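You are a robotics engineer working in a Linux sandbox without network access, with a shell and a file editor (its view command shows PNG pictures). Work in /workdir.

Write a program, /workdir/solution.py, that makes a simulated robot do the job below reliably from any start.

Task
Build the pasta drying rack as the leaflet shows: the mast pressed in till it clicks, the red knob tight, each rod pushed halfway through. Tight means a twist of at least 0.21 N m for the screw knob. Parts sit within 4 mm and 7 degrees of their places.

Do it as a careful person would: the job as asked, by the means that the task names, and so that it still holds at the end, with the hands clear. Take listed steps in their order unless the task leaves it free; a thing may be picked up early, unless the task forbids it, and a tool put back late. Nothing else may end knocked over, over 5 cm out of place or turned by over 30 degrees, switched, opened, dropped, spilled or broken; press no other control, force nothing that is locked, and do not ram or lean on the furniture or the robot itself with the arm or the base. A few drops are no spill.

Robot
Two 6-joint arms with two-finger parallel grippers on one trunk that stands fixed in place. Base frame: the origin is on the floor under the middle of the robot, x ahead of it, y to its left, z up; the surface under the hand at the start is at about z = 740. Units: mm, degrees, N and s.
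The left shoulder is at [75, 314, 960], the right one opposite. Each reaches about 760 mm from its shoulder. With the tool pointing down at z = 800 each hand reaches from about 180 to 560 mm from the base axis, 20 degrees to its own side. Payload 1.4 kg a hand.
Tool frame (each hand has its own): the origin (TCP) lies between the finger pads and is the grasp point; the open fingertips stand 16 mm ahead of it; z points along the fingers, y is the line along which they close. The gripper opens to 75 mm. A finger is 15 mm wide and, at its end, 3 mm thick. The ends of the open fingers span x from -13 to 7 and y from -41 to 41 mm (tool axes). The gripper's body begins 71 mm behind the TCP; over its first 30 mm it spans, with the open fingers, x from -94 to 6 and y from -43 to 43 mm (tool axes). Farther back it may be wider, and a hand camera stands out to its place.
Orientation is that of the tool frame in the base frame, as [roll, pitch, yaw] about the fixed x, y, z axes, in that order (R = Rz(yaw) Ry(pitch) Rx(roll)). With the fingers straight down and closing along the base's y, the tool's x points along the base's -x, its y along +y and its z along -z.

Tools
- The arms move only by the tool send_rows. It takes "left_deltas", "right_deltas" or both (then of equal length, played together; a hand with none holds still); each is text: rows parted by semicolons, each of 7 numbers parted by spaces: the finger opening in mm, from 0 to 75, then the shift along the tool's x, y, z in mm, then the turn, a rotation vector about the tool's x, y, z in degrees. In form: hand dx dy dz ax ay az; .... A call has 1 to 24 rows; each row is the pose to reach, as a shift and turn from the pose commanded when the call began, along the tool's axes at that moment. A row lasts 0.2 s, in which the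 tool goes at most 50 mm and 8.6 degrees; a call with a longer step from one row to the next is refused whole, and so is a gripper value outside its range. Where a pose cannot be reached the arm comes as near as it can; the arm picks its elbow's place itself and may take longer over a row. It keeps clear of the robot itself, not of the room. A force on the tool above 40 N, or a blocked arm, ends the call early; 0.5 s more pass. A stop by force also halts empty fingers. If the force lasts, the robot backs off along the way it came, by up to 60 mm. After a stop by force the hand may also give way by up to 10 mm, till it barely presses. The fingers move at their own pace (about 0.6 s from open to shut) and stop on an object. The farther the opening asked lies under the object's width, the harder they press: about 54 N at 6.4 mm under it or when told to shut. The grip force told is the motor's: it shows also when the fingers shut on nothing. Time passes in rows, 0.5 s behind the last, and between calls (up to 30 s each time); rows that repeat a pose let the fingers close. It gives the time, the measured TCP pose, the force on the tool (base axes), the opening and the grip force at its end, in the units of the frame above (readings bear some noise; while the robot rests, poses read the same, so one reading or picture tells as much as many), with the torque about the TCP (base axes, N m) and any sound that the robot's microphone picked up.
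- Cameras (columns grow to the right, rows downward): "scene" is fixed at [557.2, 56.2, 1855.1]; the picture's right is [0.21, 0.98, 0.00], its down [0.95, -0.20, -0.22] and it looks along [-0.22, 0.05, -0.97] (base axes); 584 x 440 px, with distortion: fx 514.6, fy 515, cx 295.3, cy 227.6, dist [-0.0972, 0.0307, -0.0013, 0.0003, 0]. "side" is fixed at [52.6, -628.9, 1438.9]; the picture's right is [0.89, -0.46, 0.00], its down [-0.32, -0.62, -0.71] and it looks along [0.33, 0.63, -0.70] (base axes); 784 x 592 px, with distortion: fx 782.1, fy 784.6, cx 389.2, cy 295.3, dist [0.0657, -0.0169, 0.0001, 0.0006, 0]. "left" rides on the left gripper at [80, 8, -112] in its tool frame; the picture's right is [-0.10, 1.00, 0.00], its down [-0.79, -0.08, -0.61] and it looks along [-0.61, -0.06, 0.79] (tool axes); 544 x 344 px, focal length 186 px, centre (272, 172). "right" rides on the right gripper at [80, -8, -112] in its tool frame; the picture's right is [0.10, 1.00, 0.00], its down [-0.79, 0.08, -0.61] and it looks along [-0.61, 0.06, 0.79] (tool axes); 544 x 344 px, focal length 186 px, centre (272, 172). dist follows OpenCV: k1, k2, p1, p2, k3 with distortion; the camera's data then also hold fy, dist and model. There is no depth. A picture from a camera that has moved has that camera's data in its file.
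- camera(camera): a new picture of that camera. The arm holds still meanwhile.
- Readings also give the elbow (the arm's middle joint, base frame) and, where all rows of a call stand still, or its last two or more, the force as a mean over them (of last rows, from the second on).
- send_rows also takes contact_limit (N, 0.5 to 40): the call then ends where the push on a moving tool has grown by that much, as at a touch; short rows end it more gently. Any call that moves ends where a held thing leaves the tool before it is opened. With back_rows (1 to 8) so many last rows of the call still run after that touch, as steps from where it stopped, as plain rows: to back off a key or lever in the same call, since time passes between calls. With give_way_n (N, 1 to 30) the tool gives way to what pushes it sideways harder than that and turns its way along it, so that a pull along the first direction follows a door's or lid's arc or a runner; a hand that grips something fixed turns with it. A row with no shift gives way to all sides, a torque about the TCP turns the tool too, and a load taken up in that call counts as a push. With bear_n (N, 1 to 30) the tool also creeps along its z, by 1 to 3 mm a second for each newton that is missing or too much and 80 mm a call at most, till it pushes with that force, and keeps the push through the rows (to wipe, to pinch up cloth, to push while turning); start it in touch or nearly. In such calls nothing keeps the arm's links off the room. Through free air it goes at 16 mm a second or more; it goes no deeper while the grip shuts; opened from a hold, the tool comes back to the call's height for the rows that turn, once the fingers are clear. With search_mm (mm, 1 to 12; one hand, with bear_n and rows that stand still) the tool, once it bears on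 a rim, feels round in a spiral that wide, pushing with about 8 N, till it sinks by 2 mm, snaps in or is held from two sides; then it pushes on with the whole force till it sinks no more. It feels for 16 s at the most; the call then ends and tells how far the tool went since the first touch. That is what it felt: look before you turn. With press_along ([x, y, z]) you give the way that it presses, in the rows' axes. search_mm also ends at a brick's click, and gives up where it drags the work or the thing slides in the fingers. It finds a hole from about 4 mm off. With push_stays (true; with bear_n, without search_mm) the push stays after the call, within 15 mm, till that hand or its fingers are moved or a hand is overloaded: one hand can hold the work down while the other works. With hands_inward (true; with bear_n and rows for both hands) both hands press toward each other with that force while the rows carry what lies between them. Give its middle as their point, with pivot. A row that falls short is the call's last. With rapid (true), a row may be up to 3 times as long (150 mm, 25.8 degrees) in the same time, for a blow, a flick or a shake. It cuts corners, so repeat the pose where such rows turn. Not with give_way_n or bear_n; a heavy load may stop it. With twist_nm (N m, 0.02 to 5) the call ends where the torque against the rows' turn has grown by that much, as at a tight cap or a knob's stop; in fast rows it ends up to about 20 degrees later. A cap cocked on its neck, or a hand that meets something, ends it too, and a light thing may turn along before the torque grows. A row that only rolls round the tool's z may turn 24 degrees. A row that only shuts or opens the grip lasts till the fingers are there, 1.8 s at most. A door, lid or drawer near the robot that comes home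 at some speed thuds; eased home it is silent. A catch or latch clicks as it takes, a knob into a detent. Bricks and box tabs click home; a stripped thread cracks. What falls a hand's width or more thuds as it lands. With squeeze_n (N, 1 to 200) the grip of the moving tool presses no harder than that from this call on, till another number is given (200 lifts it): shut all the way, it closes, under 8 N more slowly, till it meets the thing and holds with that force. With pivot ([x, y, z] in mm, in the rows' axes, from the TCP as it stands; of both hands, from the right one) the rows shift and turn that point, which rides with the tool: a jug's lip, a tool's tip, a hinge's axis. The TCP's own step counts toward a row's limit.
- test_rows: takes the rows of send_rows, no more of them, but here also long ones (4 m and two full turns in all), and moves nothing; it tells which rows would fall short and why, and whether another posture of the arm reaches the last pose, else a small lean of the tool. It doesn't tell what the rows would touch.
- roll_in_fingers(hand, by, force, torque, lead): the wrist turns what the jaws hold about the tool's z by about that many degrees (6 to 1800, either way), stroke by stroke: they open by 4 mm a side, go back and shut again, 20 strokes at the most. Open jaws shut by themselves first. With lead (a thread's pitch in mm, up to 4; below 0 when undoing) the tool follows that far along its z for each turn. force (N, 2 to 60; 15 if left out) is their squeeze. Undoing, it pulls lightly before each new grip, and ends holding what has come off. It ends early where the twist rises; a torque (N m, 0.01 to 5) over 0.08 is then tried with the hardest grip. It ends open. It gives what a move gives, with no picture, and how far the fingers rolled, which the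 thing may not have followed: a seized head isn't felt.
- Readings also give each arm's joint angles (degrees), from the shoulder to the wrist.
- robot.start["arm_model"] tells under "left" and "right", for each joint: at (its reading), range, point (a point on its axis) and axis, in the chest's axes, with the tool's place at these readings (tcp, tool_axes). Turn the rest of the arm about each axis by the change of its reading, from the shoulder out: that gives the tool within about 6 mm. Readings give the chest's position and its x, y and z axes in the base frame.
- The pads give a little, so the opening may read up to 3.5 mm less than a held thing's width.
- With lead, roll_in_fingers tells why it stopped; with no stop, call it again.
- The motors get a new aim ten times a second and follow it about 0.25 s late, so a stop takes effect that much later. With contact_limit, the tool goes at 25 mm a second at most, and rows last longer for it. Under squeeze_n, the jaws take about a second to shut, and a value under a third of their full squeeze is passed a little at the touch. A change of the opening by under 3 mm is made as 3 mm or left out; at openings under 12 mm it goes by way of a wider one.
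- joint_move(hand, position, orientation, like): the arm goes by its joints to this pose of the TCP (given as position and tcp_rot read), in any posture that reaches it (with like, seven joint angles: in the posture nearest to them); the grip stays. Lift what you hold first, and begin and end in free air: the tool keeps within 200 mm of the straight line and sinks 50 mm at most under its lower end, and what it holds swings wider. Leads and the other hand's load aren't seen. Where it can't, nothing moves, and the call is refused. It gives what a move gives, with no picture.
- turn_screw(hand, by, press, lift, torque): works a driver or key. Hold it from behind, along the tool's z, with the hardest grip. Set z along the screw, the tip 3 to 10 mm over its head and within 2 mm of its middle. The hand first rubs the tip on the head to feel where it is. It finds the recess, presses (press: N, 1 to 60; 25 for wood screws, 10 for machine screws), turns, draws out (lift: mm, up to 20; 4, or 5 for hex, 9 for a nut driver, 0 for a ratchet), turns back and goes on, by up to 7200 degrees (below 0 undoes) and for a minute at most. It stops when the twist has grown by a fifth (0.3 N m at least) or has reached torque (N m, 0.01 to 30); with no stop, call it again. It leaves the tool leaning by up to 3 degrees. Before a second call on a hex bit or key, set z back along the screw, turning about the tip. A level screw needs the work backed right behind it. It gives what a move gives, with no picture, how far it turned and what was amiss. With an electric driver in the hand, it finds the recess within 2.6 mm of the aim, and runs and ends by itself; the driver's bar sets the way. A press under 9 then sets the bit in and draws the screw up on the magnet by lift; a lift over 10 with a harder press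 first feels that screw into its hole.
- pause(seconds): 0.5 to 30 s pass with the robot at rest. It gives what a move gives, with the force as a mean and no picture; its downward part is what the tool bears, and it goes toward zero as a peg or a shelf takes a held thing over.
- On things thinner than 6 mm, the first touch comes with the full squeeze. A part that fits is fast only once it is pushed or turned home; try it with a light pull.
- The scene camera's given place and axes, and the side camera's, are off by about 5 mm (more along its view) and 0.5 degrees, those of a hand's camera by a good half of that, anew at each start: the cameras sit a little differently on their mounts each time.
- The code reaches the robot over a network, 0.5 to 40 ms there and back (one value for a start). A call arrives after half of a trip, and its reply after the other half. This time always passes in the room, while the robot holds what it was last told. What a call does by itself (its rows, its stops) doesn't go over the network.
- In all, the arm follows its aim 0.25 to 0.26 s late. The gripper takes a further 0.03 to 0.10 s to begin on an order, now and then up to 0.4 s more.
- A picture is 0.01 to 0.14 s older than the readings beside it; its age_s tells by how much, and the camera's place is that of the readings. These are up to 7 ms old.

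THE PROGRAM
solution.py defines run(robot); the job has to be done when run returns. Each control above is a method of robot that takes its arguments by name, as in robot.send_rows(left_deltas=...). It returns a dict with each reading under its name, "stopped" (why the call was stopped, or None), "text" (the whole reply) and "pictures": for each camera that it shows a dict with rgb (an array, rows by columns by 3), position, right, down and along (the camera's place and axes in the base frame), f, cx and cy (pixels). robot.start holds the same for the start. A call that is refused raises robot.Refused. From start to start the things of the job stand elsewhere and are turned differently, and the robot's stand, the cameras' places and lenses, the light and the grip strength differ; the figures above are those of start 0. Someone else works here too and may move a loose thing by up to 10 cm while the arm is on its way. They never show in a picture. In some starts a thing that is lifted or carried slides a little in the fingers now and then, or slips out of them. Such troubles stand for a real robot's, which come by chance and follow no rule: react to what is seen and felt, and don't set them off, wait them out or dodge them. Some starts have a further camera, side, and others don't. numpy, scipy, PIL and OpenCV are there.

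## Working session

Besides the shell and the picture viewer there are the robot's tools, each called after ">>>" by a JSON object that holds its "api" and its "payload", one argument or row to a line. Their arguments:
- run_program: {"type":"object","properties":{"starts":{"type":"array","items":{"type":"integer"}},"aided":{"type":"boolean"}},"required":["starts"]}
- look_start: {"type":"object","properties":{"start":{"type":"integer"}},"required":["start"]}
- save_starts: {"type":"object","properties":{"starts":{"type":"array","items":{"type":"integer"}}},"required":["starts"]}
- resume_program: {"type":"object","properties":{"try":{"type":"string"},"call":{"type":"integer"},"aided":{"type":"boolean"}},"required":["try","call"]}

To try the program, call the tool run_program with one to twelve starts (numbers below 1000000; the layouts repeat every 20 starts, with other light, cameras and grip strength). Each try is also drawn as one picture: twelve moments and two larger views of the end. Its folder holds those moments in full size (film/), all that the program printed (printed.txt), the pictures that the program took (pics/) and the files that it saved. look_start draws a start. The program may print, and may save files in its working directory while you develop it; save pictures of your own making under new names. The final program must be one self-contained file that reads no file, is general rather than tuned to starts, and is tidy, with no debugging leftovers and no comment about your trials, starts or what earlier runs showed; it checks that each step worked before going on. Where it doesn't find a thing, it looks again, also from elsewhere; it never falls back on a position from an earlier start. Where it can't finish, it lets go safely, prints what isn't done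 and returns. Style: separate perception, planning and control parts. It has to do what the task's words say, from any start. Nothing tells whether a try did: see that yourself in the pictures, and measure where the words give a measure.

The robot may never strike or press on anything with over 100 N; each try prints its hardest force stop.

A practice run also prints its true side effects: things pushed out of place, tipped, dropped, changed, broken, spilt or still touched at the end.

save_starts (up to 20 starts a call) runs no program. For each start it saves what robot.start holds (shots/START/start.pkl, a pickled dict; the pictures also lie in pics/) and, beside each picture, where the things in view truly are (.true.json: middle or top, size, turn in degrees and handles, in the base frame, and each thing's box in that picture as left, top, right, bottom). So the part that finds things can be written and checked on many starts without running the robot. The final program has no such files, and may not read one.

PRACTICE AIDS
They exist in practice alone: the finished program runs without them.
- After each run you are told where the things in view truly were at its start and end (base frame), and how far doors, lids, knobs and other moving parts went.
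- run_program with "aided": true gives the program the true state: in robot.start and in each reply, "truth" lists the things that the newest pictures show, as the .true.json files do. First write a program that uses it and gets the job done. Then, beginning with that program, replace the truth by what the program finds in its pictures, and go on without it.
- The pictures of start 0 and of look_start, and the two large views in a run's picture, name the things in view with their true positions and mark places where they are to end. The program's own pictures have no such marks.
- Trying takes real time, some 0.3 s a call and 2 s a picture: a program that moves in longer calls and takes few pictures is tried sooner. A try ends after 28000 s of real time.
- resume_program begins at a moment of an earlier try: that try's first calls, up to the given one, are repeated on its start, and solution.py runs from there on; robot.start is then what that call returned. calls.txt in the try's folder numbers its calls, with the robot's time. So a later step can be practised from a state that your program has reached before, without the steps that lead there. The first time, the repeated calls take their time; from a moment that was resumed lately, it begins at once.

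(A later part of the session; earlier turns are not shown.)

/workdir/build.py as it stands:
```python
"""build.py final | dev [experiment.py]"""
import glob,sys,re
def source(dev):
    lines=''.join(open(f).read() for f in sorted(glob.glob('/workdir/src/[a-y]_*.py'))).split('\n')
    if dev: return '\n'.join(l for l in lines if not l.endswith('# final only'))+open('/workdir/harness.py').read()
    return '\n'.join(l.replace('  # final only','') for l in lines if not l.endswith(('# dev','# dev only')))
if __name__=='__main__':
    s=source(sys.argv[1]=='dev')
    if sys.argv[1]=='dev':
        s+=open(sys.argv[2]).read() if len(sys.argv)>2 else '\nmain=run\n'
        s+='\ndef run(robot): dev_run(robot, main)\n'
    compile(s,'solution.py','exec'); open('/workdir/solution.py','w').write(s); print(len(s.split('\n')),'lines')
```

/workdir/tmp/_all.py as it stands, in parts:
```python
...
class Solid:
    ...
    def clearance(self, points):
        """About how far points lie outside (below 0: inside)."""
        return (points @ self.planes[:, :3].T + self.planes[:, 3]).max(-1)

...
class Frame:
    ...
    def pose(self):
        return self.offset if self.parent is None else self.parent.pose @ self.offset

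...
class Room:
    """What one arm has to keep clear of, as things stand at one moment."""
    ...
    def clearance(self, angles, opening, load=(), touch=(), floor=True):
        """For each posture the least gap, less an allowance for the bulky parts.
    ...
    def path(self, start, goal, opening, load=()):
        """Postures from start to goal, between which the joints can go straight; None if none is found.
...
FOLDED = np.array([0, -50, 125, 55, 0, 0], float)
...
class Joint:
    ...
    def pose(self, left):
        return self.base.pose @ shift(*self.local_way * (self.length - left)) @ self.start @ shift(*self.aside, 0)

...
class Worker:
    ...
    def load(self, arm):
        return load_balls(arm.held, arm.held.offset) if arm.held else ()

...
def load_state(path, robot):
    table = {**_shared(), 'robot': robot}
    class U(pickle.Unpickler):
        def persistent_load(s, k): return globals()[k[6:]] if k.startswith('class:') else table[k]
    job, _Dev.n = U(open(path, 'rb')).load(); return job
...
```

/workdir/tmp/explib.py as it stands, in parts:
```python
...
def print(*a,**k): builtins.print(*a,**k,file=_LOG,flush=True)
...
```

```bash
cd /workdir && cat > tmp/q12.py <<'EOF'
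from dev import *
import time
Dev.level=0
j=load_state('/workdir/runs/028_start83/state_step16.pkl',None); f=j.fitter; b=f.bench
arm=f.rig.arms['left']; print(arm.hand.angles.round(), arm.hand.pose[:3,3].round(), arm.hand.opening, f.rig.arms['right'].hand.angles.round(), f.rig.arms['right'].hand.pose[:3,3].round())
room=b.room(arm); print('clear',room.clearance(arm.hand.angles,arm.hand.opening), 'barred',len(arm.hand.barred))
for body in room.bodies:
    c=Room(arm.hand,[body]).clearance(arm.hand.angles,arm.hand.opening)[0]
    if c<25: print(body.kind,c)
for swing in range(0,91,15):
    t=time.time(); a=FOLDED+(swing,0,0,0,0,0); p=room.path(arm.hand.angles,a,arm.hand.opening); print(swing,room.clearance(a,arm.hand.opening),p is not None and len(p),round(time.time()-t,1))
room2=b.room(arm,other_arm=False)
for swing in range(0,91,45):
    a=FOLDED+(swing,0,0,0,0,0); p=room2.path(arm.hand.angles,a,arm.hand.opening); print('alone',swing,p is not None and len(p))
EOF
./py tmp/q12.py; grep -v " pic \|trials" runs/028_start88/log.txt | awk '/STATE step17/,/STATE step18/' | grep -v "in hand" | cut -c1-170 | head -90
```

```text
[-85.00 38.00 83.00 75.00 -58.00 -19.00] [214.00 -26.00 937.00] 21.6 [54.00 -10.00 120.00 30.00 5.00 -46.00] [291.00 -44.00 994.00]
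clear [10.21] barred 0
rod 24.344055201147636
stand 14.877973465720046
hand 10.207202531869484
link 10.413190823610456
link 15.141419034470417
0 [30.00] False 4.5
15 [30.00] False 4.8
30 [30.00] False 4.4
45 [30.00] False 4.1
60 [30.00] False 4.3
75 [16.99] False 4.6
90 [10.88] False 4.5
alone 0 4
alone 45 4
alone 90 3
 789 1165.1 STATE step17 call 789
 789 1165.1 take rod right -7.76 [-6.56 0.00 230.74] [0.56 0.10 -0.82]
 796 1175.6 at grip [-0.48 0.31 0.61 -0.32 0.08 0.13]
 797 1176.8 grip width 8.40 10.00
 799 1178.5 approach rod right -0.59 stop 0.00 [467.22 -19.46 1033.76] [0.60 0.77 -0.22]
 800 1184.9 doubts [0.52 0.73 1.00]
 804 1190.4   align True 26.62 [0.37 0.47 0.00 0.03 -0.40 0.34] [0.31 0.24]
 811 1195.9   align True 3.75 [0.79 -0.54 0.00 0.09 0.91 0.58] [0.30 0.23]
 813 1199.6   push 0.0 N left 147.96 [1.33 -2.49 0.00 -0.48 -0.79 0.10] [0.08 -2.14 0.96 -0.18 0.03 -0.51]
 814 1201.0   push 0.0 N left 147.08 [2.56 -2.35 0.00 0.01 -1.55 -0.30] [0.67 -2.07 1.05 1.67 -1.74 -0.01]
 815 1202.5   push 1.5 N left 145.65 [3.08 -1.80 0.00 0.66 -1.52 -0.24] [0.95 -2.16 0.95 2.03 -3.29 0.22]
 815 1202.5   stuck at -2.35 [3.08 -1.80 0.00 0.66 -1.52 -0.24]
 820 1204.9   align True 3.45 [-0.55 1.67 0.00 0.12 -0.03 -0.06] [0.31 0.23]
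 826 1208.6   align True 3.88 [0.08 -0.58 0.00 -0.09 -0.19 -0.52] [0.30 0.22]
 827 1211.0   push 0.0 N left 147.93 [1.03 -2.79 0.00 -0.39 -0.57 -0.14] [0.55 -2.07 1.09 -0.58 -0.91 0.74]
 828 1212.3   push 0.0 N left 147.33 [1.69 -2.60 0.00 -1.16 -1.42 0.23] [0.73 -2.03 1.12 0.56 -1.41 0.56]
 829 1213.8   push 1.5 N left 146.51 [2.06 -2.51 0.00 -0.75 -1.51 0.17] [1.05 -2.05 1.03 2.79 -2.87 -0.09]
 829 1213.8   stuck at -1.49 [2.06 -2.51 0.00 -0.75 -1.51 0.17]
 834 1216.3   align True 3.54 [1.18 1.16 0.00 -0.16 -0.03 0.08] [0.31 0.23]
 838 1221.5   push 0.0 N left 148.14 [2.57 -3.10 0.00 -0.20 -1.01 -0.34] [0.21 -1.97 1.00 -0.59 -0.35 0.75]
 839 1222.8   push 0.0 N left 147.45 [3.22 -2.66 0.00 -0.32 -1.54 -0.04] [0.66 -2.03 0.98 0.37 -1.85 0.45]
 840 1224.4   push 1.5 N left 145.73 [3.33 -2.85 0.00 0.06 -1.56 -0.11] [0.96 -1.94 0.69 2.65 -3.27 -0.78]
 840 1224.4   stuck at -2.27 [1.78 -3.27 0.00 0.06 -1.56 -0.11]
 845 1226.8   align True 3.20 [-1.02 -0.56 0.00 0.15 -0.05 -0.01] [0.31 0.23]
 851 1233.6   push 0.0 N left 148.64 [3.14 -3.08 0.00 0.28 -1.20 -0.09] [0.14 -2.09 0.80 -0.13 -0.47 0.27]
 852 1235.1   push 1.5 N left 146.80 [3.34 -2.73 0.00 0.28 -1.43 -0.35] [0.79 -1.96 0.92 2.06 -3.25 -0.49]
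 852 1235.1   stuck at -1.20 [4.88 -2.31 0.00 0.28 -1.43 -0.35]
 854 1237.6 doubts [0.52 0.72 0.99]
 858 1241.2   align True 2.99 [0.42 -0.33 0.00 0.10 0.17 -0.34] [0.32 0.27]
 859 1244.1   push 0.0 N left 149.08 [2.94 -3.81 0.00 0.17 -1.23 -0.27] [0.19 -2.02 0.81 -0.28 -0.49 0.53]
 860 1245.7   push 1.5 N left 146.73 [3.26 -3.23 0.00 0.80 -1.39 -0.36] [0.85 -1.94 0.60 1.96 -3.26 0.19]
 861 1247.2   push 1.5 N left 146.11 [3.25 -3.71 0.00 -0.12 -1.64 -0.09] [0.92 -2.02 0.82 1.06 -3.38 -0.70]
 861 1247.2   stuck at -1.89 [3.25 -3.71 0.00 -0.12 -1.64 -0.09]
 866 1249.6   align True 3.16 [-0.03 0.88 0.00 0.24 -0.07 -0.21] [0.31 0.26]
 868 1253.3   push 0.0 N left 149.18 [2.72 -2.48 0.00 0.13 -1.07 -0.02] [0.49 -1.95 0.84 -0.16 -0.75 0.30]
 869 1254.6   push 1.5 N left 147.06 [2.78 -2.69 0.00 0.38 -1.21 -0.24] [0.85 -1.99 0.97 1.96 -3.02 -0.67]
 870 1256.1   push 1.5 N left 144.79 [2.32 -1.99 0.00 0.87 -1.25 -0.09] [0.94 -1.94 0.73 1.26 -3.18 -0.76]
 871 1257.6   push 1.5 N left 144.07 [2.50 -2.02 0.00 0.64 -1.48 -0.30] [0.99 -2.01 1.15 0.80 -3.36 -0.72]
 871 1257.6   stuck at -3.93 [2.93 -3.56 0.00 0.64 -1.48 -0.30]
 876 1260.3   align True 2.96 [-0.55 -3.41 0.00 0.14 0.27 -0.20] [0.31 0.26]
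 881 1262.7   align True 3.72 [-0.03 0.05 0.00 -0.02 0.11 0.56] [0.30 0.24]
 882 1265.2   push 0.0 N left 146.77 [-0.16 -2.11 0.00 -0.04 -0.20 0.12] [0.56 -1.88 0.91 -0.54 0.49 -0.60]
 883 1266.6   push 0.0 N left 146.20 [1.68 -1.11 0.00 0.02 -1.32 -0.03] [0.71 -1.91 1.30 -0.67 -0.21 -0.46]
 884 1267.9   push 1.5 N left 144.48 [1.43 -0.92 0.00 0.32 -1.27 -0.10] [1.02 -1.80 1.10 1.75 -2.92 -0.75]
 884 1267.9   stuck at -3.52 [0.99 0.62 0.00 0.32 -1.27 -0.10]
 889 1270.5   align True 3.15 [2.12 -0.42 0.00 -0.03 0.47 -0.21] [0.31 0.25]
 894 1273.0   align True 4.22 [0.07 -0.73 0.00 0.09 0.30 -0.18] [0.30 0.24]
 897 1276.9   push 0.0 N left 148.54 [2.55 -3.49 0.00 0.14 -1.18 -0.18] [0.26 -1.81 0.62 -0.29 -0.32 0.61]
 898 1278.4   push 1.5 N left 146.83 [2.93 -3.23 0.00 0.76 -1.02 -0.15] [0.90 -2.25 1.11 2.13 -3.02 -0.32]
 898 1278.4   stuck at -1.17 [-0.16 -4.09 0.00 0.76 -1.02 -0.15]
 903 1280.8   align True 2.21 [-3.66 -1.64 0.00 0.54 0.26 0.01] [0.31 0.25]
 909 1284.2   align True 3.74 [0.79 -0.62 0.00 -0.01 -0.45 0.27] [0.30 0.24]
 911 1287.7   push 0.0 N left 148.81 [2.96 -3.36 0.00 0.02 -1.13 -0.06] [0.58 -1.98 0.88 -0.29 -0.30 -0.60]
 912 1289.0   push 1.5 N left 146.97 [2.95 -3.28 0.00 0.46 -1.02 -0.11] [0.90 -2.17 1.09 2.23 -2.89 -0.69]
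 912 1289.0   stuck at -1.03 [6.03 -2.41 0.00 0.46 -1.02 -0.11]
 916 1294.4 SETBACK at 'push rod 2 through the long block': the rod doesn't go in  ['attempt', 'thread_rod', 'mount', 'enter']
 918 1295.8 approach rod right -0.55 stop 0.00 [464.19 -20.73 1033.76] [0.60 0.77 -0.22]
 918 1295.8 doubts [0.52 0.72 0.98]
 921 1295.8   align True 23.11 [-1.21 0.33 0.00 0.61 0.29 -0.19] [0.31 0.25]
 929 1304.0   align True 4.52 [0.79 0.08 0.00 -0.65 0.70 1.35] [0.30 0.24]
 931 1307.3   push 0.0 N left 145.69 [-0.15 0.56 0.00 0.27 0.11 0.17] [0.42 -2.01 1.02 1.22 0.74 -0.67]
 932 1308.8   push 0.0 N left 143.58 [0.35 0.11 0.00 -0.12 -1.14 0.15] [0.77 -1.92 1.07 -0.36 0.08 -0.73]
 933 1310.2   push 1.5 N left 131.78 [-0.91 0.01 0.00 0.61 1.46 -0.00] [0.35 -1.91 0.73 1.16 -0.93 -0.51]
 934 1312.3   push 0.0 N left 112.14 [0.46 0.64 0.00 0.58 0.12 0.20] [0.39 -2.03 0.98 -0.93 0.65 0.15]
 935 1314.2   push 0.0 N left 92.73 [0.58 0.32 0.00 0.25 -0.17 -0.07] [0.41 -1.68 0.92 -1.07 0.52 -0.47]
 936 1316.1   push 0.0 N left 73.11 [0.49 0.69 0.00 0.48 -0.05 0.20] [0.42 -1.73 0.78 -0.77 0.66 0.16]
 937 1317.9   push 0.0 N left 54.44 [0.91 -0.37 0.00 -0.11 -0.34 0.23] [0.46 -1.64 0.74 -0.25 0.52 -0.73]
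 938 1319.6   push 0.0 N left 35.99 [1.23 0.84 0.00 0.32 -0.40 0.38] [0.47 -1.63 0.70 -0.30 0.42 -0.11]
 939 1321.3   push 0.0 N left 16.70 [0.69 -0.51 0.00 -0.12 -0.17 -0.07] [0.40 -1.45 0.88 -0.82 0.53 -0.39]
 940 1322.8   push 0.0 N left 9.12 [-0.05 0.15 0.00 0.17 0.06 0.02] [0.46 -1.54 0.99 -1.00 0.79 0.53]
 943 1322.8   rod at 9.11 [-0.84 -0.13 0.00 0.26 0.21 0.13]
 947 1325.2   rod at 1.71 [0.05 0.48 0.00 0.18 -0.04 0.20]
 951 1327.4   rod at 0.45 [0.02 -0.42 0.00 0.03 -0.04 0.06]
 957 1331.7 released rod 0.09 [0.17 -0.75 0.00 -0.05 -0.19 -0.00] [1.00 43.00 1.00 76.00 0.98 95.00]
 957 1331.7 DONE push rod 2 through the long block
 957 1331.7 STATE step18 call 957
```

```bash
cd /workdir && grep -h "SETBACK" runs/0[12]*_start*/log.txt | grep -i "left the tool\|slipped" | sed 's/.*SETBACK at//; s/; the commanded pose is now the measured one//' | cut -c1-210 | sort | uniq -c | sort -rn | head -40; grep -l "left the tool" runs/*/log.txt | tr '\n' ' '
```

```text
      2  'put the short block on': stopped in row 6 (right hand): the held thing left the tool  ['attempt', 'stack_up', 'mount', 'fetch', 'take', 'follow', 'send']
      2  'put the long block on': stopped in row 6 (left hand): the held thing left the tool  ['attempt', 'stack_up', 'mount', 'fetch', 'take', 'follow', 'send']
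      1  'put the short block on': stopped in row 7 (left hand): the held thing left the tool  ['attempt', 'stack_up', 'mount', 'approach', 'go', 'follow', 'send']
      1  'push rod 2 through the long block': stopped in row 6 (right hand): the held thing left the tool  ['attempt', 'thread_rod', 'mount', 'approach', 'go', 'follow', 'send']
      1  'push rod 1 through the short block': stopped in row 6 (left hand): the held thing left the tool  ['attempt', 'thread_rod', 'mount', 'fetch', 'take', 'follow', 'send']
runs/025_start2/log.txt runs/025_start5/log.txt runs/028_start80/log.txt runs/028_start82/log.txt runs/028_start87/log.txt 
```

```bash
cd /workdir && for r in 025_start2 025_start5 028_start80 028_start82; do echo "== $r"; grep -v " pic \|STATE\|trials" runs/$r/log.txt | grep -B5 -A12 "!!.*left the tool" | cut -c1-150; done | head -130; for r in runs/02[578]_start*; do n=$(grep " trials" $r/log.txt | awk '{if ($NF>3) print}' | wc -l); echo -n "${r##*start}:$n "; done
```

```text
== 025_start2
 292  459.2 set down long block -0.66 [510.00 300.00 740.00]
 294  463.5 in hand [0.18 0.08 -0.03 -0.04 0.12 0.17] [1.00 45.00]
 301  471.1 take long block left -5.81 [25.59 -0.00 18.34] [0.77 0.00 -0.64]
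 306  477.0 at grip [-0.97 -1.07 -0.63 0.01 0.01 0.24]
 307  478.2 grip width 35.30 36.00
 308  479.8 !! stopped in row 6 (left hand): the held thing left the tool; the commanded pose is now the measured one
 309  480.6 SETBACK at 'put the long block on': stopped in row 6 (left hand): the held thing left the tool; the commanded pose is now the measured one
 314  486.9 found long block [519.27 299.96 752.00] True
 332  522.8 take long block left -5.75 [25.60 -0.00 18.42] [0.77 -0.01 -0.64]
 337  530.4 at grip [-0.65 -0.89 -0.72 0.02 0.10 -0.04]
 338  531.7 grip width 35.30 36.00
 340  533.5 in hand [-0.81 0.08 2.80 0.37 -0.02 0.03] [1.00 43.00]
 340  533.5 SETBACK at 'put the long block on': list index out of range Traceback (most recent call last):
  File "solution.py", line 2765, in attempt
    step()
    ~~~~^^
  File "solution.py", line 2817, in stack_up
    self.stack.append(self.fitter.mount(STACK[level], self.seat(level), self.fitter.lower).part)
== 025_start5
  88  138.1   slide [2.72 -2.66 0.00 0.00 0.00 -0.08] 6.37
  92  142.0 DONE set the rack within reach
  92  142.0 take short block right -17.27 [-42.39 -0.00 18.38] [0.72 0.25 -0.64]
 100  156.0 at grip [-0.57 -0.51 1.28 0.38 0.36 0.39]
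 101  157.3 grip width 35.70 36.00
 102  158.9 !! stopped in row 6 (right hand): the held thing left the tool; the commanded pose is now the measured one
 103  159.6 SETBACK at 'put the short block on': stopped in row 6 (right hand): the held thing left the tool; the commanded pose is now the measured o
 108  167.6 found short block [663.92 -20.33 752.00] True
 108  167.6 take short block right -16.94 [-42.40 -0.00 18.38] [0.71 0.28 -0.64]
 115  178.9 at grip [-1.56 -0.41 0.74 -0.05 0.51 0.15]
 116  180.0 grip width 35.70 36.00
 118  181.7 in hand [1.51 -0.05 -1.69 0.68 1.56 -0.62] [1.00 24.00]
 118  181.7 approach short block right -13.94 stop 0.00 [394.32 -1.86 937.63] [-0.10 0.77 -0.63]
 119  186.8 doubts [0.79 1.02 1.48]
 122  192.7 in hand [-1.16 -0.39 0.41 0.38 -1.65 0.55] [1.00 14.00 1.00 51.00]
 122  192.7   align True 40.84 [-0.40 -4.97 0.00 0.95 -0.91 -1.10]
 130  199.5 in hand [-0.04 0.58 0.89 -0.66 0.42 0.47] [1.00 14.00 1.00 63.00]
 130  199.5   align True 1.40 [0.82 0.79 0.00 0.98 0.49 0.60]
== 028_start80
  75  122.8 take short block left -5.92 [-42.40 0.00 18.37] [0.55 -0.53 -0.64]
  81  131.1 at grip [-0.28 0.26 0.41 1.64 1.23 -0.14]
  82  132.2 grip width 35.70 36.00
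  84  134.0 in hand [0.56 -0.45 0.30 -0.01 0.43 0.22] [0.88 24.00]
  84  134.0 approach short block left -2.52 stop 0.00 [347.00 68.00 938.34] [0.02 -0.75 -0.67]
  86  140.7 !! stopped in row 7 (left hand): the held thing left the tool; the commanded pose is now the measured one
  88  142.2 SETBACK at 'put the short block on': stopped in row 7 (left hand): the held thing left the tool; the commanded pose is now the measured on
  93  148.9 found short block [492.21 470.62 758.00] False
  93  148.9 take short block left -19.18 [32.36 1.97 12.00] [0.01 0.09 -1.00]
  98  157.4 at grip [-0.93 -0.76 -0.57 0.17 -0.02 -0.16]
  99  158.6 grip width 23.40 24.00
 101  160.3 in hand [-0.17 -0.73 0.63 0.50 -0.17 -0.48] [1.00 55.00]
 101  160.3 approach short block left -16.28 stop 30.00 [346.30 -5.04 932.24] [1.00 -0.07 0.01]
 103  170.2 doubts [0.53 0.63 0.80]
 106  175.3 in hand [-0.18 0.19 -0.57 0.10 0.31 0.11] [1.00 55.00 0.89 56.00]
 106  175.3   align True 50.23 [0.18 1.97 -0.00 0.11 0.30 -0.35] [0.24 0.26]
 110  178.8 in hand [-0.13 0.17 -0.54 -0.20 -0.03 -0.01] [1.00 56.00 0.98 45.00]
 110  178.8   align True 3.82 [1.65 1.40 -0.00 0.36 0.30 0.63] [0.19 0.21]
== 028_start82
 753 1197.3 take rod right -7.57 [-6.75 0.00 230.73] [0.57 0.02 -0.82]
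 761 1210.7 at grip [-0.04 -0.53 0.78 -0.02 0.04 -0.14]
 762 1211.9 grip width 8.40 10.00
 764 1213.6 in hand [-0.34 0.10 -0.71 0.07 0.09 0.03] [1.00 41.00]
 764 1213.6 approach rod right -0.40 stop 0.00 [445.55 -55.66 1035.16] [0.65 0.64 -0.41]
 765 1215.9 !! stopped in row 6 (right hand): the held thing left the tool; the commanded pose is now the measured one
 767 1217.4 SETBACK at 'push rod 2 through the long block': stopped in row 6 (right hand): the held thing left the tool; the commanded pose is now the
 774 1231.5 found rod [430.39 -231.81 757.00] True
 774 1231.5 take rod right -6.15 [-6.90 -0.00 76.73] [0.48 -0.03 -0.87]
 782 1243.1 at grip [-1.40 -0.27 -0.10 -0.30 -0.22 -0.06]
 783 1244.2 grip width 8.60 10.00
 785 1246.0 in hand [-2.53 0.48 -3.08 -0.12 -2.20 -0.07] [1.00 44.00]
 785 1246.0 approach rod right -1.70 stop 0.00 [395.49 -49.85 1034.63] [0.53 0.71 -0.46]
 786 1251.7 doubts [0.67 0.83 0.95]
 791 1260.8   rack pushed? [71.83 63.21 69.15 61.01]
 791 1260.8 poor 1 strays []
 791 1260.8 in hand [5.02 -0.31 -8.76 0.05 -2.16 -0.00] [1.00 42.00 0.98 91.00]
 791 1260.8   align True 18.96 [3.72 3.85 -0.00 -0.40 2.84 0.14] [0.46 0.78]
0:3 1:0 2:3 3:3 4:7 5:1 66:4 67:0 68:13 69:1 70:3 71:5 72:6 73:6 74:5 75:5 76:7 77:4 78:5 79:3 80:4 81:1 82:15 83:8 84:5 85:4 87:3 88:2 93:2 94:4 
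```

```bash
cd /workdir && grep -v "STATE" runs/028_start82/log.txt | awk '$1>=783 && $1<=870' | cut -c1-170 | head -120; ls runs/028_start82/fit | awk '$1>="0785" && $1<="0800"'
```

```text
 783 1244.2 grip width 8.60 10.00
 785 1246.0   trials [22.00 22.50] 4.99
 785 1246.0   pic 0785_right sup 1.00/44 
 785 1246.0 in hand [-2.53 0.48 -3.08 -0.12 -2.20 -0.07] [1.00 44.00]
 785 1246.0 approach rod right -1.70 stop 0.00 [395.49 -49.85 1034.63] [0.53 0.71 -0.46]
 786 1251.7 doubts [0.67 0.83 0.95]
 791 1260.8   trials [30.60 31.72 33.11 32.17] 5.74
 791 1260.8   rack pushed? [71.83 63.21 69.15 61.01]
 791 1260.8   pic 0789_right sup 1.00/42 
 791 1260.8   pic 0790_left sup 0.09/352 colla:0.00/22 long :0.00/31 mediu:0.11/36 knob:0.00/17 space:0.00/30 rod:0.03/31 rod:0.08/50 rod:0.14/42 rod:0.19/89
 791 1260.8   pic 0791_scene sup 0.94/513 
 791 1260.8 poor 1 strays []
 791 1260.8   pic 0789_right sup 1.00/42 
 791 1260.8   pic 0791_scene sup 0.95/518 
 791 1260.8 in hand [5.02 -0.31 -8.76 0.05 -2.16 -0.00] [1.00 42.00 0.98 91.00]
 791 1260.8   align True 18.96 [3.72 3.85 -0.00 -0.40 2.84 0.14] [0.46 0.78]
 800 1269.7   trials [18.12 18.79 89.28 19.42] 9.81
 800 1269.7   rack pushed? [118.51 112.91 56.06 112.52]
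 800 1269.7   pic 0798_right sup 1.00/43 
 800 1269.7   pic 0799_left sup 0.19/367 colla:0.00/20 short:0.30/10 long :0.09/34 mediu:0.12/33 knob:0.00/17 space:0.07/30 rod:0.55/31 rod:0.71/49 rod:0.05/38 rod:0.04/9
 800 1269.7   pic 0800_scene sup 0.94/516 
 800 1269.7 poor 1 strays []
 800 1269.7   pic 0798_right sup 1.00/42 
 800 1269.7   pic 0800_scene sup 0.94/516 
 800 1269.7 in hand [-3.56 0.10 3.56 0.05 0.23 -0.04] [1.00 42.00 0.98 87.00]
 800 1269.7   align True 9.67 [0.24 0.14 -0.00 0.40 -0.73 -0.23] [0.44 0.76]
 804 1274.2   trials [19.46 19.99 86.46 20.18] 10.03
 804 1274.2   rack pushed? [117.18 110.59 13.65 110.87]
 804 1274.2   pic 0802_right sup 1.00/43 
 804 1274.2   pic 0803_left sup 0.19/366 colla:0.05/20 short:0.40/10 long :0.09/34 mediu:0.09/32 knob:0.00/18 space:0.07/30 rod:0.55/31 rod:0.71/49 rod:0.05/38 rod:0.04/9
 804 1274.2   pic 0804_scene sup 0.93/518 long :0.78/55
 804 1274.2 poor 1 strays []
 804 1274.2   pic 0802_right sup 1.00/43 
 804 1274.2   pic 0804_scene sup 0.93/516 long :0.78/55
 804 1274.2 in hand [-3.06 -0.21 -0.33 0.10 -0.35 0.01] [1.00 43.00 0.97 87.00]
 804 1274.2   align True 6.62 [0.19 0.75 -0.00 0.64 0.02 0.31] [0.44 0.75]
 807 1280.2   push 0.0 N left 146.34 [-0.63 -0.46 -0.00 0.02 0.15 -0.21] [0.57 -1.72 0.85 -0.75 0.65 0.55]
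 808 1281.8   push 0.0 N left 140.24 [-0.83 -0.13 -0.00 0.15 0.03 -0.08] [0.58 -1.70 0.86 -1.02 0.64 0.00]
 809 1283.7   push 0.0 N left 120.75 [-0.31 -0.07 -0.00 0.26 0.16 -0.04] [0.54 -1.50 0.56 -0.86 0.47 0.64]
 810 1285.7   push 0.0 N left 100.96 [-0.03 -0.01 -0.00 0.16 0.24 -0.18] [0.53 -1.29 0.28 -0.47 0.49 0.52]
 811 1287.4   push 0.0 N left 81.50 [-0.95 -0.52 -0.00 0.27 -0.16 -0.13] [0.58 -1.59 0.92 -1.14 0.81 0.69]
 812 1289.2   push 0.0 N left 61.99 [-0.17 -0.47 -0.00 0.19 -0.08 -0.16] [0.50 -1.51 0.78 -0.87 0.72 0.60]
 813 1290.9   push 0.0 N left 42.60 [-0.61 -0.35 -0.00 0.14 -0.04 -0.07] [0.55 -1.41 0.86 -1.05 0.70 0.73]
 814 1292.7   push 0.0 N left 23.28 [-1.12 -0.71 -0.00 -0.01 -0.01 -0.04] [0.58 -1.28 1.00 -1.21 0.72 0.85]
 815 1294.2   push 0.0 N left 7.76 [-0.26 -0.76 -0.00 -0.03 -0.06 0.09] [0.32 -1.10 0.86 -1.25 0.49 0.82]
 818 1294.2   trials [29.44 29.43 -66.97 29.64] 0.37
 818 1294.2   rack pushed? [251.10 241.54 -0.86 240.79]
 818 1294.2   pic 0816_right sup 0.93/355 mediu:0.60/15
 818 1294.2   pic 0817_left sup 0.21/309 colla:0.00/20 short:0.10/10 long :0.05/37 mediu:0.12/32 knob:0.00/18 space:0.07/30 rod:0.48/31 rod:0.69/49 rod:0.08/38 rod:0.14/3
 818 1294.2   pic 0818_scene sup 0.92/495 rod:0.77/53
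 818 1294.2 poor 1 strays []
 818 1294.2   pic 0816_right sup 0.93/354 mediu:0.60/15
 818 1294.2   pic 0818_scene sup 0.92/493 rod:0.77/53
 818 1294.2 in hand [1.09 -0.04 -1.08 -0.00 -0.23 0.00] [0.85 20.00 0.93 84.00]
 818 1294.2   rod at 6.04 [-0.01 -0.53 -0.00 0.16 0.09 0.17]
 822 1298.9   trials [28.99 29.16 34.66 29.18] 12.62
 822 1298.9   rack pushed? [261.18 263.62 -213.06 263.74]
 822 1298.9   pic 0820_right sup 0.91/365 mediu:0.71/17 rod:0.36/14
 822 1298.9   pic 0821_left sup 0.35/316 colla:0.00/21 short:0.18/11 long :0.11/36 mediu:0.12/33 knob:0.00/18 space:0.03/31 rod:0.58/31 rod:0.71/48 rod:0.32/38
 822 1298.9   pic 0822_scene sup 0.90/490 rod:0.77/53
 822 1298.9 poor 1 strays []
 822 1298.9   pic 0820_right sup 0.91/371 mediu:0.71/17 rod:0.60/20
 822 1298.9   pic 0822_scene sup 0.91/490 rod:0.77/53
 822 1298.9 in hand [-11.06 1.50 5.20 -0.18 0.00 -0.48] [0.60 20.00 0.83 84.00]
 822 1298.9   rod at 11.82 [0.29 0.22 -0.00 -0.29 0.14 0.25]
 826 1304.0   trials [15.65 29.65 -18.83 29.76] 14.47
 826 1304.0   rack pushed? [276.54 279.59 0.57 279.82]
 826 1304.0   pic 0824_right sup 0.89/411 short:0.76/25 rod:0.41/22
 826 1304.0   pic 0825_left sup 0.33/304 colla:0.00/20 short:0.18/11 long :0.06/32 mediu:0.15/33 knob:0.00/18 space:0.03/31 rod:0.45/31 rod:0.71/48 rod:0.31/39
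 826 1304.0   pic 0826_scene sup 0.89/485 rod:0.77/53
 826 1304.0 poor 1 strays []
 826 1304.0   pic 0824_right sup 0.91/412 short:0.76/25 rod:0.74/23
 826 1304.0   pic 0826_scene sup 0.92/485 rod:0.75/53
 826 1304.0 in hand [11.35 -0.77 -5.55 0.13 -0.04 0.15] [0.74 23.00 0.96 85.00]
 826 1304.0   rod at -12.87 [-1.83 -0.58 0.00 0.22 -0.35 0.01]
 830 1309.6   trials [28.85 29.24 -24.00 29.37] 0.22
 830 1309.6   rack pushed? [256.72 246.06 55.03 246.50]
 830 1309.6   pic 0828_right sup 0.93/373 mediu:0.76/17 rod:0.71/21
 830 1309.6   pic 0829_left sup 0.23/307 colla:0.05/21 short:0.10/10 long :0.05/37 mediu:0.19/32 knob:0.00/17 space:0.10/31 rod:0.58/31 rod:0.71/48 rod:0.08/38 rod:0.12/3
 830 1309.6   pic 0830_scene sup 0.92/492 rod:0.72/53
 830 1309.6 poor 1 strays []
 830 1309.6   pic 0828_right sup 0.93/374 mediu:0.76/17 rod:0.68/22
 830 1309.6   pic 0830_scene sup 0.92/491 rod:0.72/53
 830 1309.6 in hand [0.34 -0.56 -0.23 0.11 -0.01 0.18] [0.68 22.00 0.98 84.00]
 830 1309.6   rod at -1.02 [-0.24 -0.89 0.00 0.32 -0.01 0.03]
 836 1317.2   rack pushed? [319.50 311.30 -120.50 310.34]
 836 1317.2   pic 0834_right sup 0.91/430 long :0.72/53
 836 1317.2   pic 0835_left sup 0.21/323 colla:0.05/21 short:0.20/10 long :0.05/38 mediu:0.16/32 knob:0.00/18 space:0.06/31 rod:0.52/31 rod:0.67/49 rod:0.05/38 rod:0.11/4
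 836 1317.2   pic 0836_scene sup 0.92/507 rod:0.74/53
 836 1317.2 poor 1 strays []
 836 1317.2   pic 0834_right sup 0.92/431 long :0.72/53
 836 1317.2   pic 0836_scene sup 0.93/506 rod:0.75/53
 836 1317.2 released rod -1.00 [-0.07 1.20 0.00 -0.20 0.07 -0.00] [0.91 54.00 0.98 94.00]
 836 1317.2 DONE push rod 2 through the long block
 840 1330.4   pic 0840_scene sup 0.93/825 short:0.76/29 long :0.76/71
 840 1330.4 rods [0.39 -0.01 0.31 -0.40 0.25 -0.72]
 840 1330.4 DONE see that the rods are halfway through
 842 1332.1 END cpu 137 real 4178
 842 1332.1 mem 172
0785_right.jpg
0789_right.jpg
0790_left.jpg
0791_scene.jpg
0798_right.jpg
0799_left.jpg
```

```bash
cd /workdir && python3 - <<'EOF'
import cv2, numpy as np
ims=[cv2.imread(f'runs/028_start82/fit/{n}.jpg') for n in ('0790_left','0799_left')]
cv2.imwrite('tmp/v.png',np.vstack(ims))
EOF
cat > tmp/q13.py <<'EOF'
from dev import *
for t in pickle.load(open('/workdir/runs/028_start82/traces.pkl','rb')):
    if 700<=t[0]<=800 and t[1]=='left': print(t[0],t[1],t[4].round(1),(t[5]-t[4]).round(1))
EOF
./py tmp/q13.py | sed 's/0 / /g'; sed -n 255,420p src/d_vision.py
```

```text
772 left [75.0 -50.3 124.4 48.0 1.0 -0.10] [0.1 -0.5 0.8 1.0 -0.9 -0.60]
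788 left [-18.9 47.3 33.3 72.3 75.2 75.70] [0.1 1.9 -1.3 7.6 1.3 1.40]
            hits = np.minimum(edges.misses(0.6)[1] / np.where(edges.outline, 0.25, 0.12), 1)
            total += np.where(edges.outline, hits - 0.5, 0.7 * hits - 0.2)[mine].sum()
    return total


class Estimator:
    """One joint Gaussian over the arms' errors, the cameras' places and the parts' poses."""

    EDGE_SIGMA = 0.6
    SHARED_SIGMA = np.array([0.12, 0.12, 0.2])

    def __init__(self):
        self.frames, self.covariance = [], np.zeros((0, 0))

    def add(self, frame, sigma):
        start, sigma = len(self.covariance), np.ravel(sigma)
        frame.slot = slice(start, start + len(sigma))
        self.frames.append(frame)
        self.covariance = np.pad(self.covariance, (0, len(sigma)))
        self.covariance[frame.slot, frame.slot] = np.diag(sigma ** 2)
        return frame

    def loosen(self, frame, sigma, axes=None):
        """Adds doubt: along and about the frame's own axes, or those of the pose that is given as axes."""
        change = np.eye(6) if axes is None else np.linalg.solve(adjoint(frame.pose), adjoint(axes))
        self.covariance[frame.slot, frame.slot] += (change * np.square(sigma)) @ change.T

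    def restart(self, frame, pose, sigma, parent=None, axes=None):
        """Forgets what was known of the frame and puts it at the pose."""
        if frame.slot is None:
            self.add(frame, np.zeros(6))
        frame.parent, frame.offset = parent, pose if parent is None else inverse(parent.pose) @ pose
        self.covariance[frame.slot], self.covariance[:, frame.slot] = 0, 0
        self.loosen(frame, sigma, axes)

    def fade(self, hand, travel):
        """The passing part of an arm's error is the less known, the farther its joints have gone."""
        kept, passing = np.exp(-travel / 15), slice(hand.slot.stop - 6, hand.slot.stop)
        self.covariance[passing] *= kept
        self.covariance[:, passing] *= kept
        self.covariance[passing, passing] += np.diag(hand.ERROR_SIGMA[-1] ** 2 * (1 - kept ** 2))
        hand.errors = hand.errors * np.array([1, 1, 1, kept])[:, None]

    def twists(self, frame, other=None):
        count = len(self.covariance)
        return frame.twists(count) - (0 if other is None else other.twists(count))

    def doubt(self, frame, other=None, axes=None):
        """The covariance of the frame's pose as seen from the other."""
        rows = np.linalg.solve(adjoint(frame.pose if axes is None else axes), self.twists(frame, other))
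        return rows @ self.covariance @ rows.T

    def vagueness(self, picture, body):
        """How many pixels off the body may show; 0 if it is out of the picture."""
        corners = place(body.pose, body.shape.corners)
        corners = corners[picture.project(corners)[1]]
        if not len(corners):
            return 0.0
        slopes = picture.slopes(corners.mean(0)[None])[1][0]
        return np.sqrt(np.trace(slopes.T @ self.doubt(body, picture.camera, shift(*corners.mean(0)))[:3, :3] @ slopes))

    def hand_over(self, frame, parent):
        """From now on the frame rides on another parent."""
        change, pose = np.eye(len(self.covariance)), frame.pose
        change[frame.slot] = np.linalg.solve(adjoint(pose), self.twists(frame, parent))
        self.covariance = change @ self.covariance @ change.T
        frame.parent, frame.offset = parent, pose if parent is None else inverse(parent.pose) @ pose

    def assume(self, frame, pose, sigma, other=None, axes=None):
        """Takes in that the frame is at the pose, which rides on the other frame."""
        axes = pose if axes is None else axes
        rows = np.linalg.solve(adjoint(axes), self.twists(frame, other))
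        miss = difference(inverse(axes) @ pose @ inverse(frame.pose) @ axes, np.eye(4))
        gain = np.linalg.solve(rows @ self.covariance @ rows.T + np.diag(np.square(sigma)), rows @ self.covariance).T
        self.correct(gain @ miss)
        self.covariance = self.covariance - gain @ rows @ self.covariance

    def correct(self, step):
        for frame in self.frames:
            frame.correct(step[frame.slot])

    def remember(self):
        return [dict(vars(frame)) for frame in self.frames], self.covariance.copy()

    def recall(self, memory):
        for frame, state in zip(self.frames, memory[0]):
            vars(frame).update(state)
        self.covariance = memory[1].copy()

    def scatter(self, picture, bodies, others=(), blurs=(4.0, 2.5, 1.5), draws=400, caution=0.002):
        """A wide, coarse search by the colours on both sides of the outlines. Gives the step that it took."""
        rng = np.random.default_rng(0)
        gone = np.zeros(len(self.covariance))
        relative = np.vstack([self.twists(body, picture.camera) for body in bodies])
        values, vectors = np.linalg.eigh(relative @ self.covariance @ relative.T)
        modes = self.covariance @ relative.T @ vectors / np.sqrt(np.maximum(values, 1e-12))
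        picture.pose = picture.camera.pose
        at = spread = None
        for blur in blurs:
            edges = Edges(picture, bodies, others)
            chosen = np.flatnonzero(edges.outline & (edges.material != STEEL))
            if len(chosen) < 6:
                break
            chosen = chosen[np.linspace(0, len(chosen) - 1, min(len(chosen), 160)).astype(int)]
            points = edges.points()[chosen]
            twists = (relative @ modes).reshape(len(bodies), 6, -1)[edges.owner[chosen]].transpose(0, 2, 1)
            ways = (twists[..., :3] + cross(twists[..., 3:], points[:, None])) @ picture.pose[:3, :3]
            local = (points - picture.pose[:3, 3]) @ picture.pose[:3, :3]
            if at is None:
                seen = (ways[..., :2] - ways[..., 2:] * (local[:, :2] / local[:, 2:])[:, None]) / local[:, 2:, None]
                strongest = np.linalg.eigh(np.einsum("nid,njd->ij", seen, seen))[1][:, -6:]
                modes, ways = modes @ strongest, np.einsum("nid,ij->njd", ways, strongest)
                at, spread = np.zeros(6), np.eye(6) * 1.5
            across, best = edges.normal[chosen, None] * (blur + 0.5), np.zeros(6)
            for count in (draws, draws // 3):
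                steps = best + rng.standard_normal((count, 6)) @ np.linalg.cholesky(spread).T
                steps[0] = best
                pixels = picture.pixels(local[:, None] + steps @ ways)
                scores = (edges.likeness(pixels - across, blur, chosen) - edges.likeness(pixels + across, blur, chosen)).mean(0)
                order = np.argsort(caution * ((at + steps) ** 2).sum(1) - scores)
                best = steps[order[0]]
                offsets = steps[order[:count // 16]] - best
                spread = 0.75 * offsets.T @ offsets / len(offsets) + 0.12 * spread
            at, gone = at + best, gone + modes @ best
            self.correct(modes @ best)
            picture.pose = picture.camera.pose
        return gone

    def fit(self, pictures, bodies, others=(), reaches=(5, 3, 2), gone=0.0):
        """Moves cameras and bodies till the bodies' edges lie on those in the pictures. Gives each picture's edges."""
        prior = np.linalg.inv(self.covariance + 1e-8 * np.eye(len(self.covariance)))
        gone = gone + np.zeros(len(prior))
        for reach in reaches:
            self._follow(pictures)
            found = [Edges(picture, bodies, others) for picture in pictures]
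            for edges in found:
                edges.search(reach)
            for spread in np.geomspace(0.5 * reach, max(0.2 * reach, 0.6), 3):
                matrix, pull = prior.copy(), -prior @ gone
                for edges in found:
                    self._weigh(edges, spread, matrix, pull)
                step = np.linalg.solve(matrix, pull)
                self.correct(step)
                self._follow(pictures)
                gone += step
        covariance = np.linalg.inv(matrix)
        self.covariance = (covariance + covariance.T) / 2
        return found

    def foreseen(self, picture, bodies, others):
        """Lessens the doubt as far as the picture would, if it showed the bodies where they are thought to be."""
        picture.pose = picture.camera.pose
        matrix = np.linalg.inv(self.covariance + 1e-8 * np.eye(len(self.covariance)))
        edges = Edges(picture, bodies, others)
        edges.found, edges.merit = np.zeros((len(edges), 1)), np.where(edges.outline, 0.5, 0.15)[:, None]
        self._weigh(edges, self.EDGE_SIGMA, matrix, np.zeros(len(matrix)))
        self.covariance = np.linalg.inv(matrix)

    @staticmethod
    def _follow(pictures):
        for picture in pictures:
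            picture.pose = picture.camera.pose

    def _weigh(self, edges, spread, matrix, pull):
        """Adds what the edges tell. Those of one body may share a small shift and swelling in the picture."""
        if not len(edges):
```

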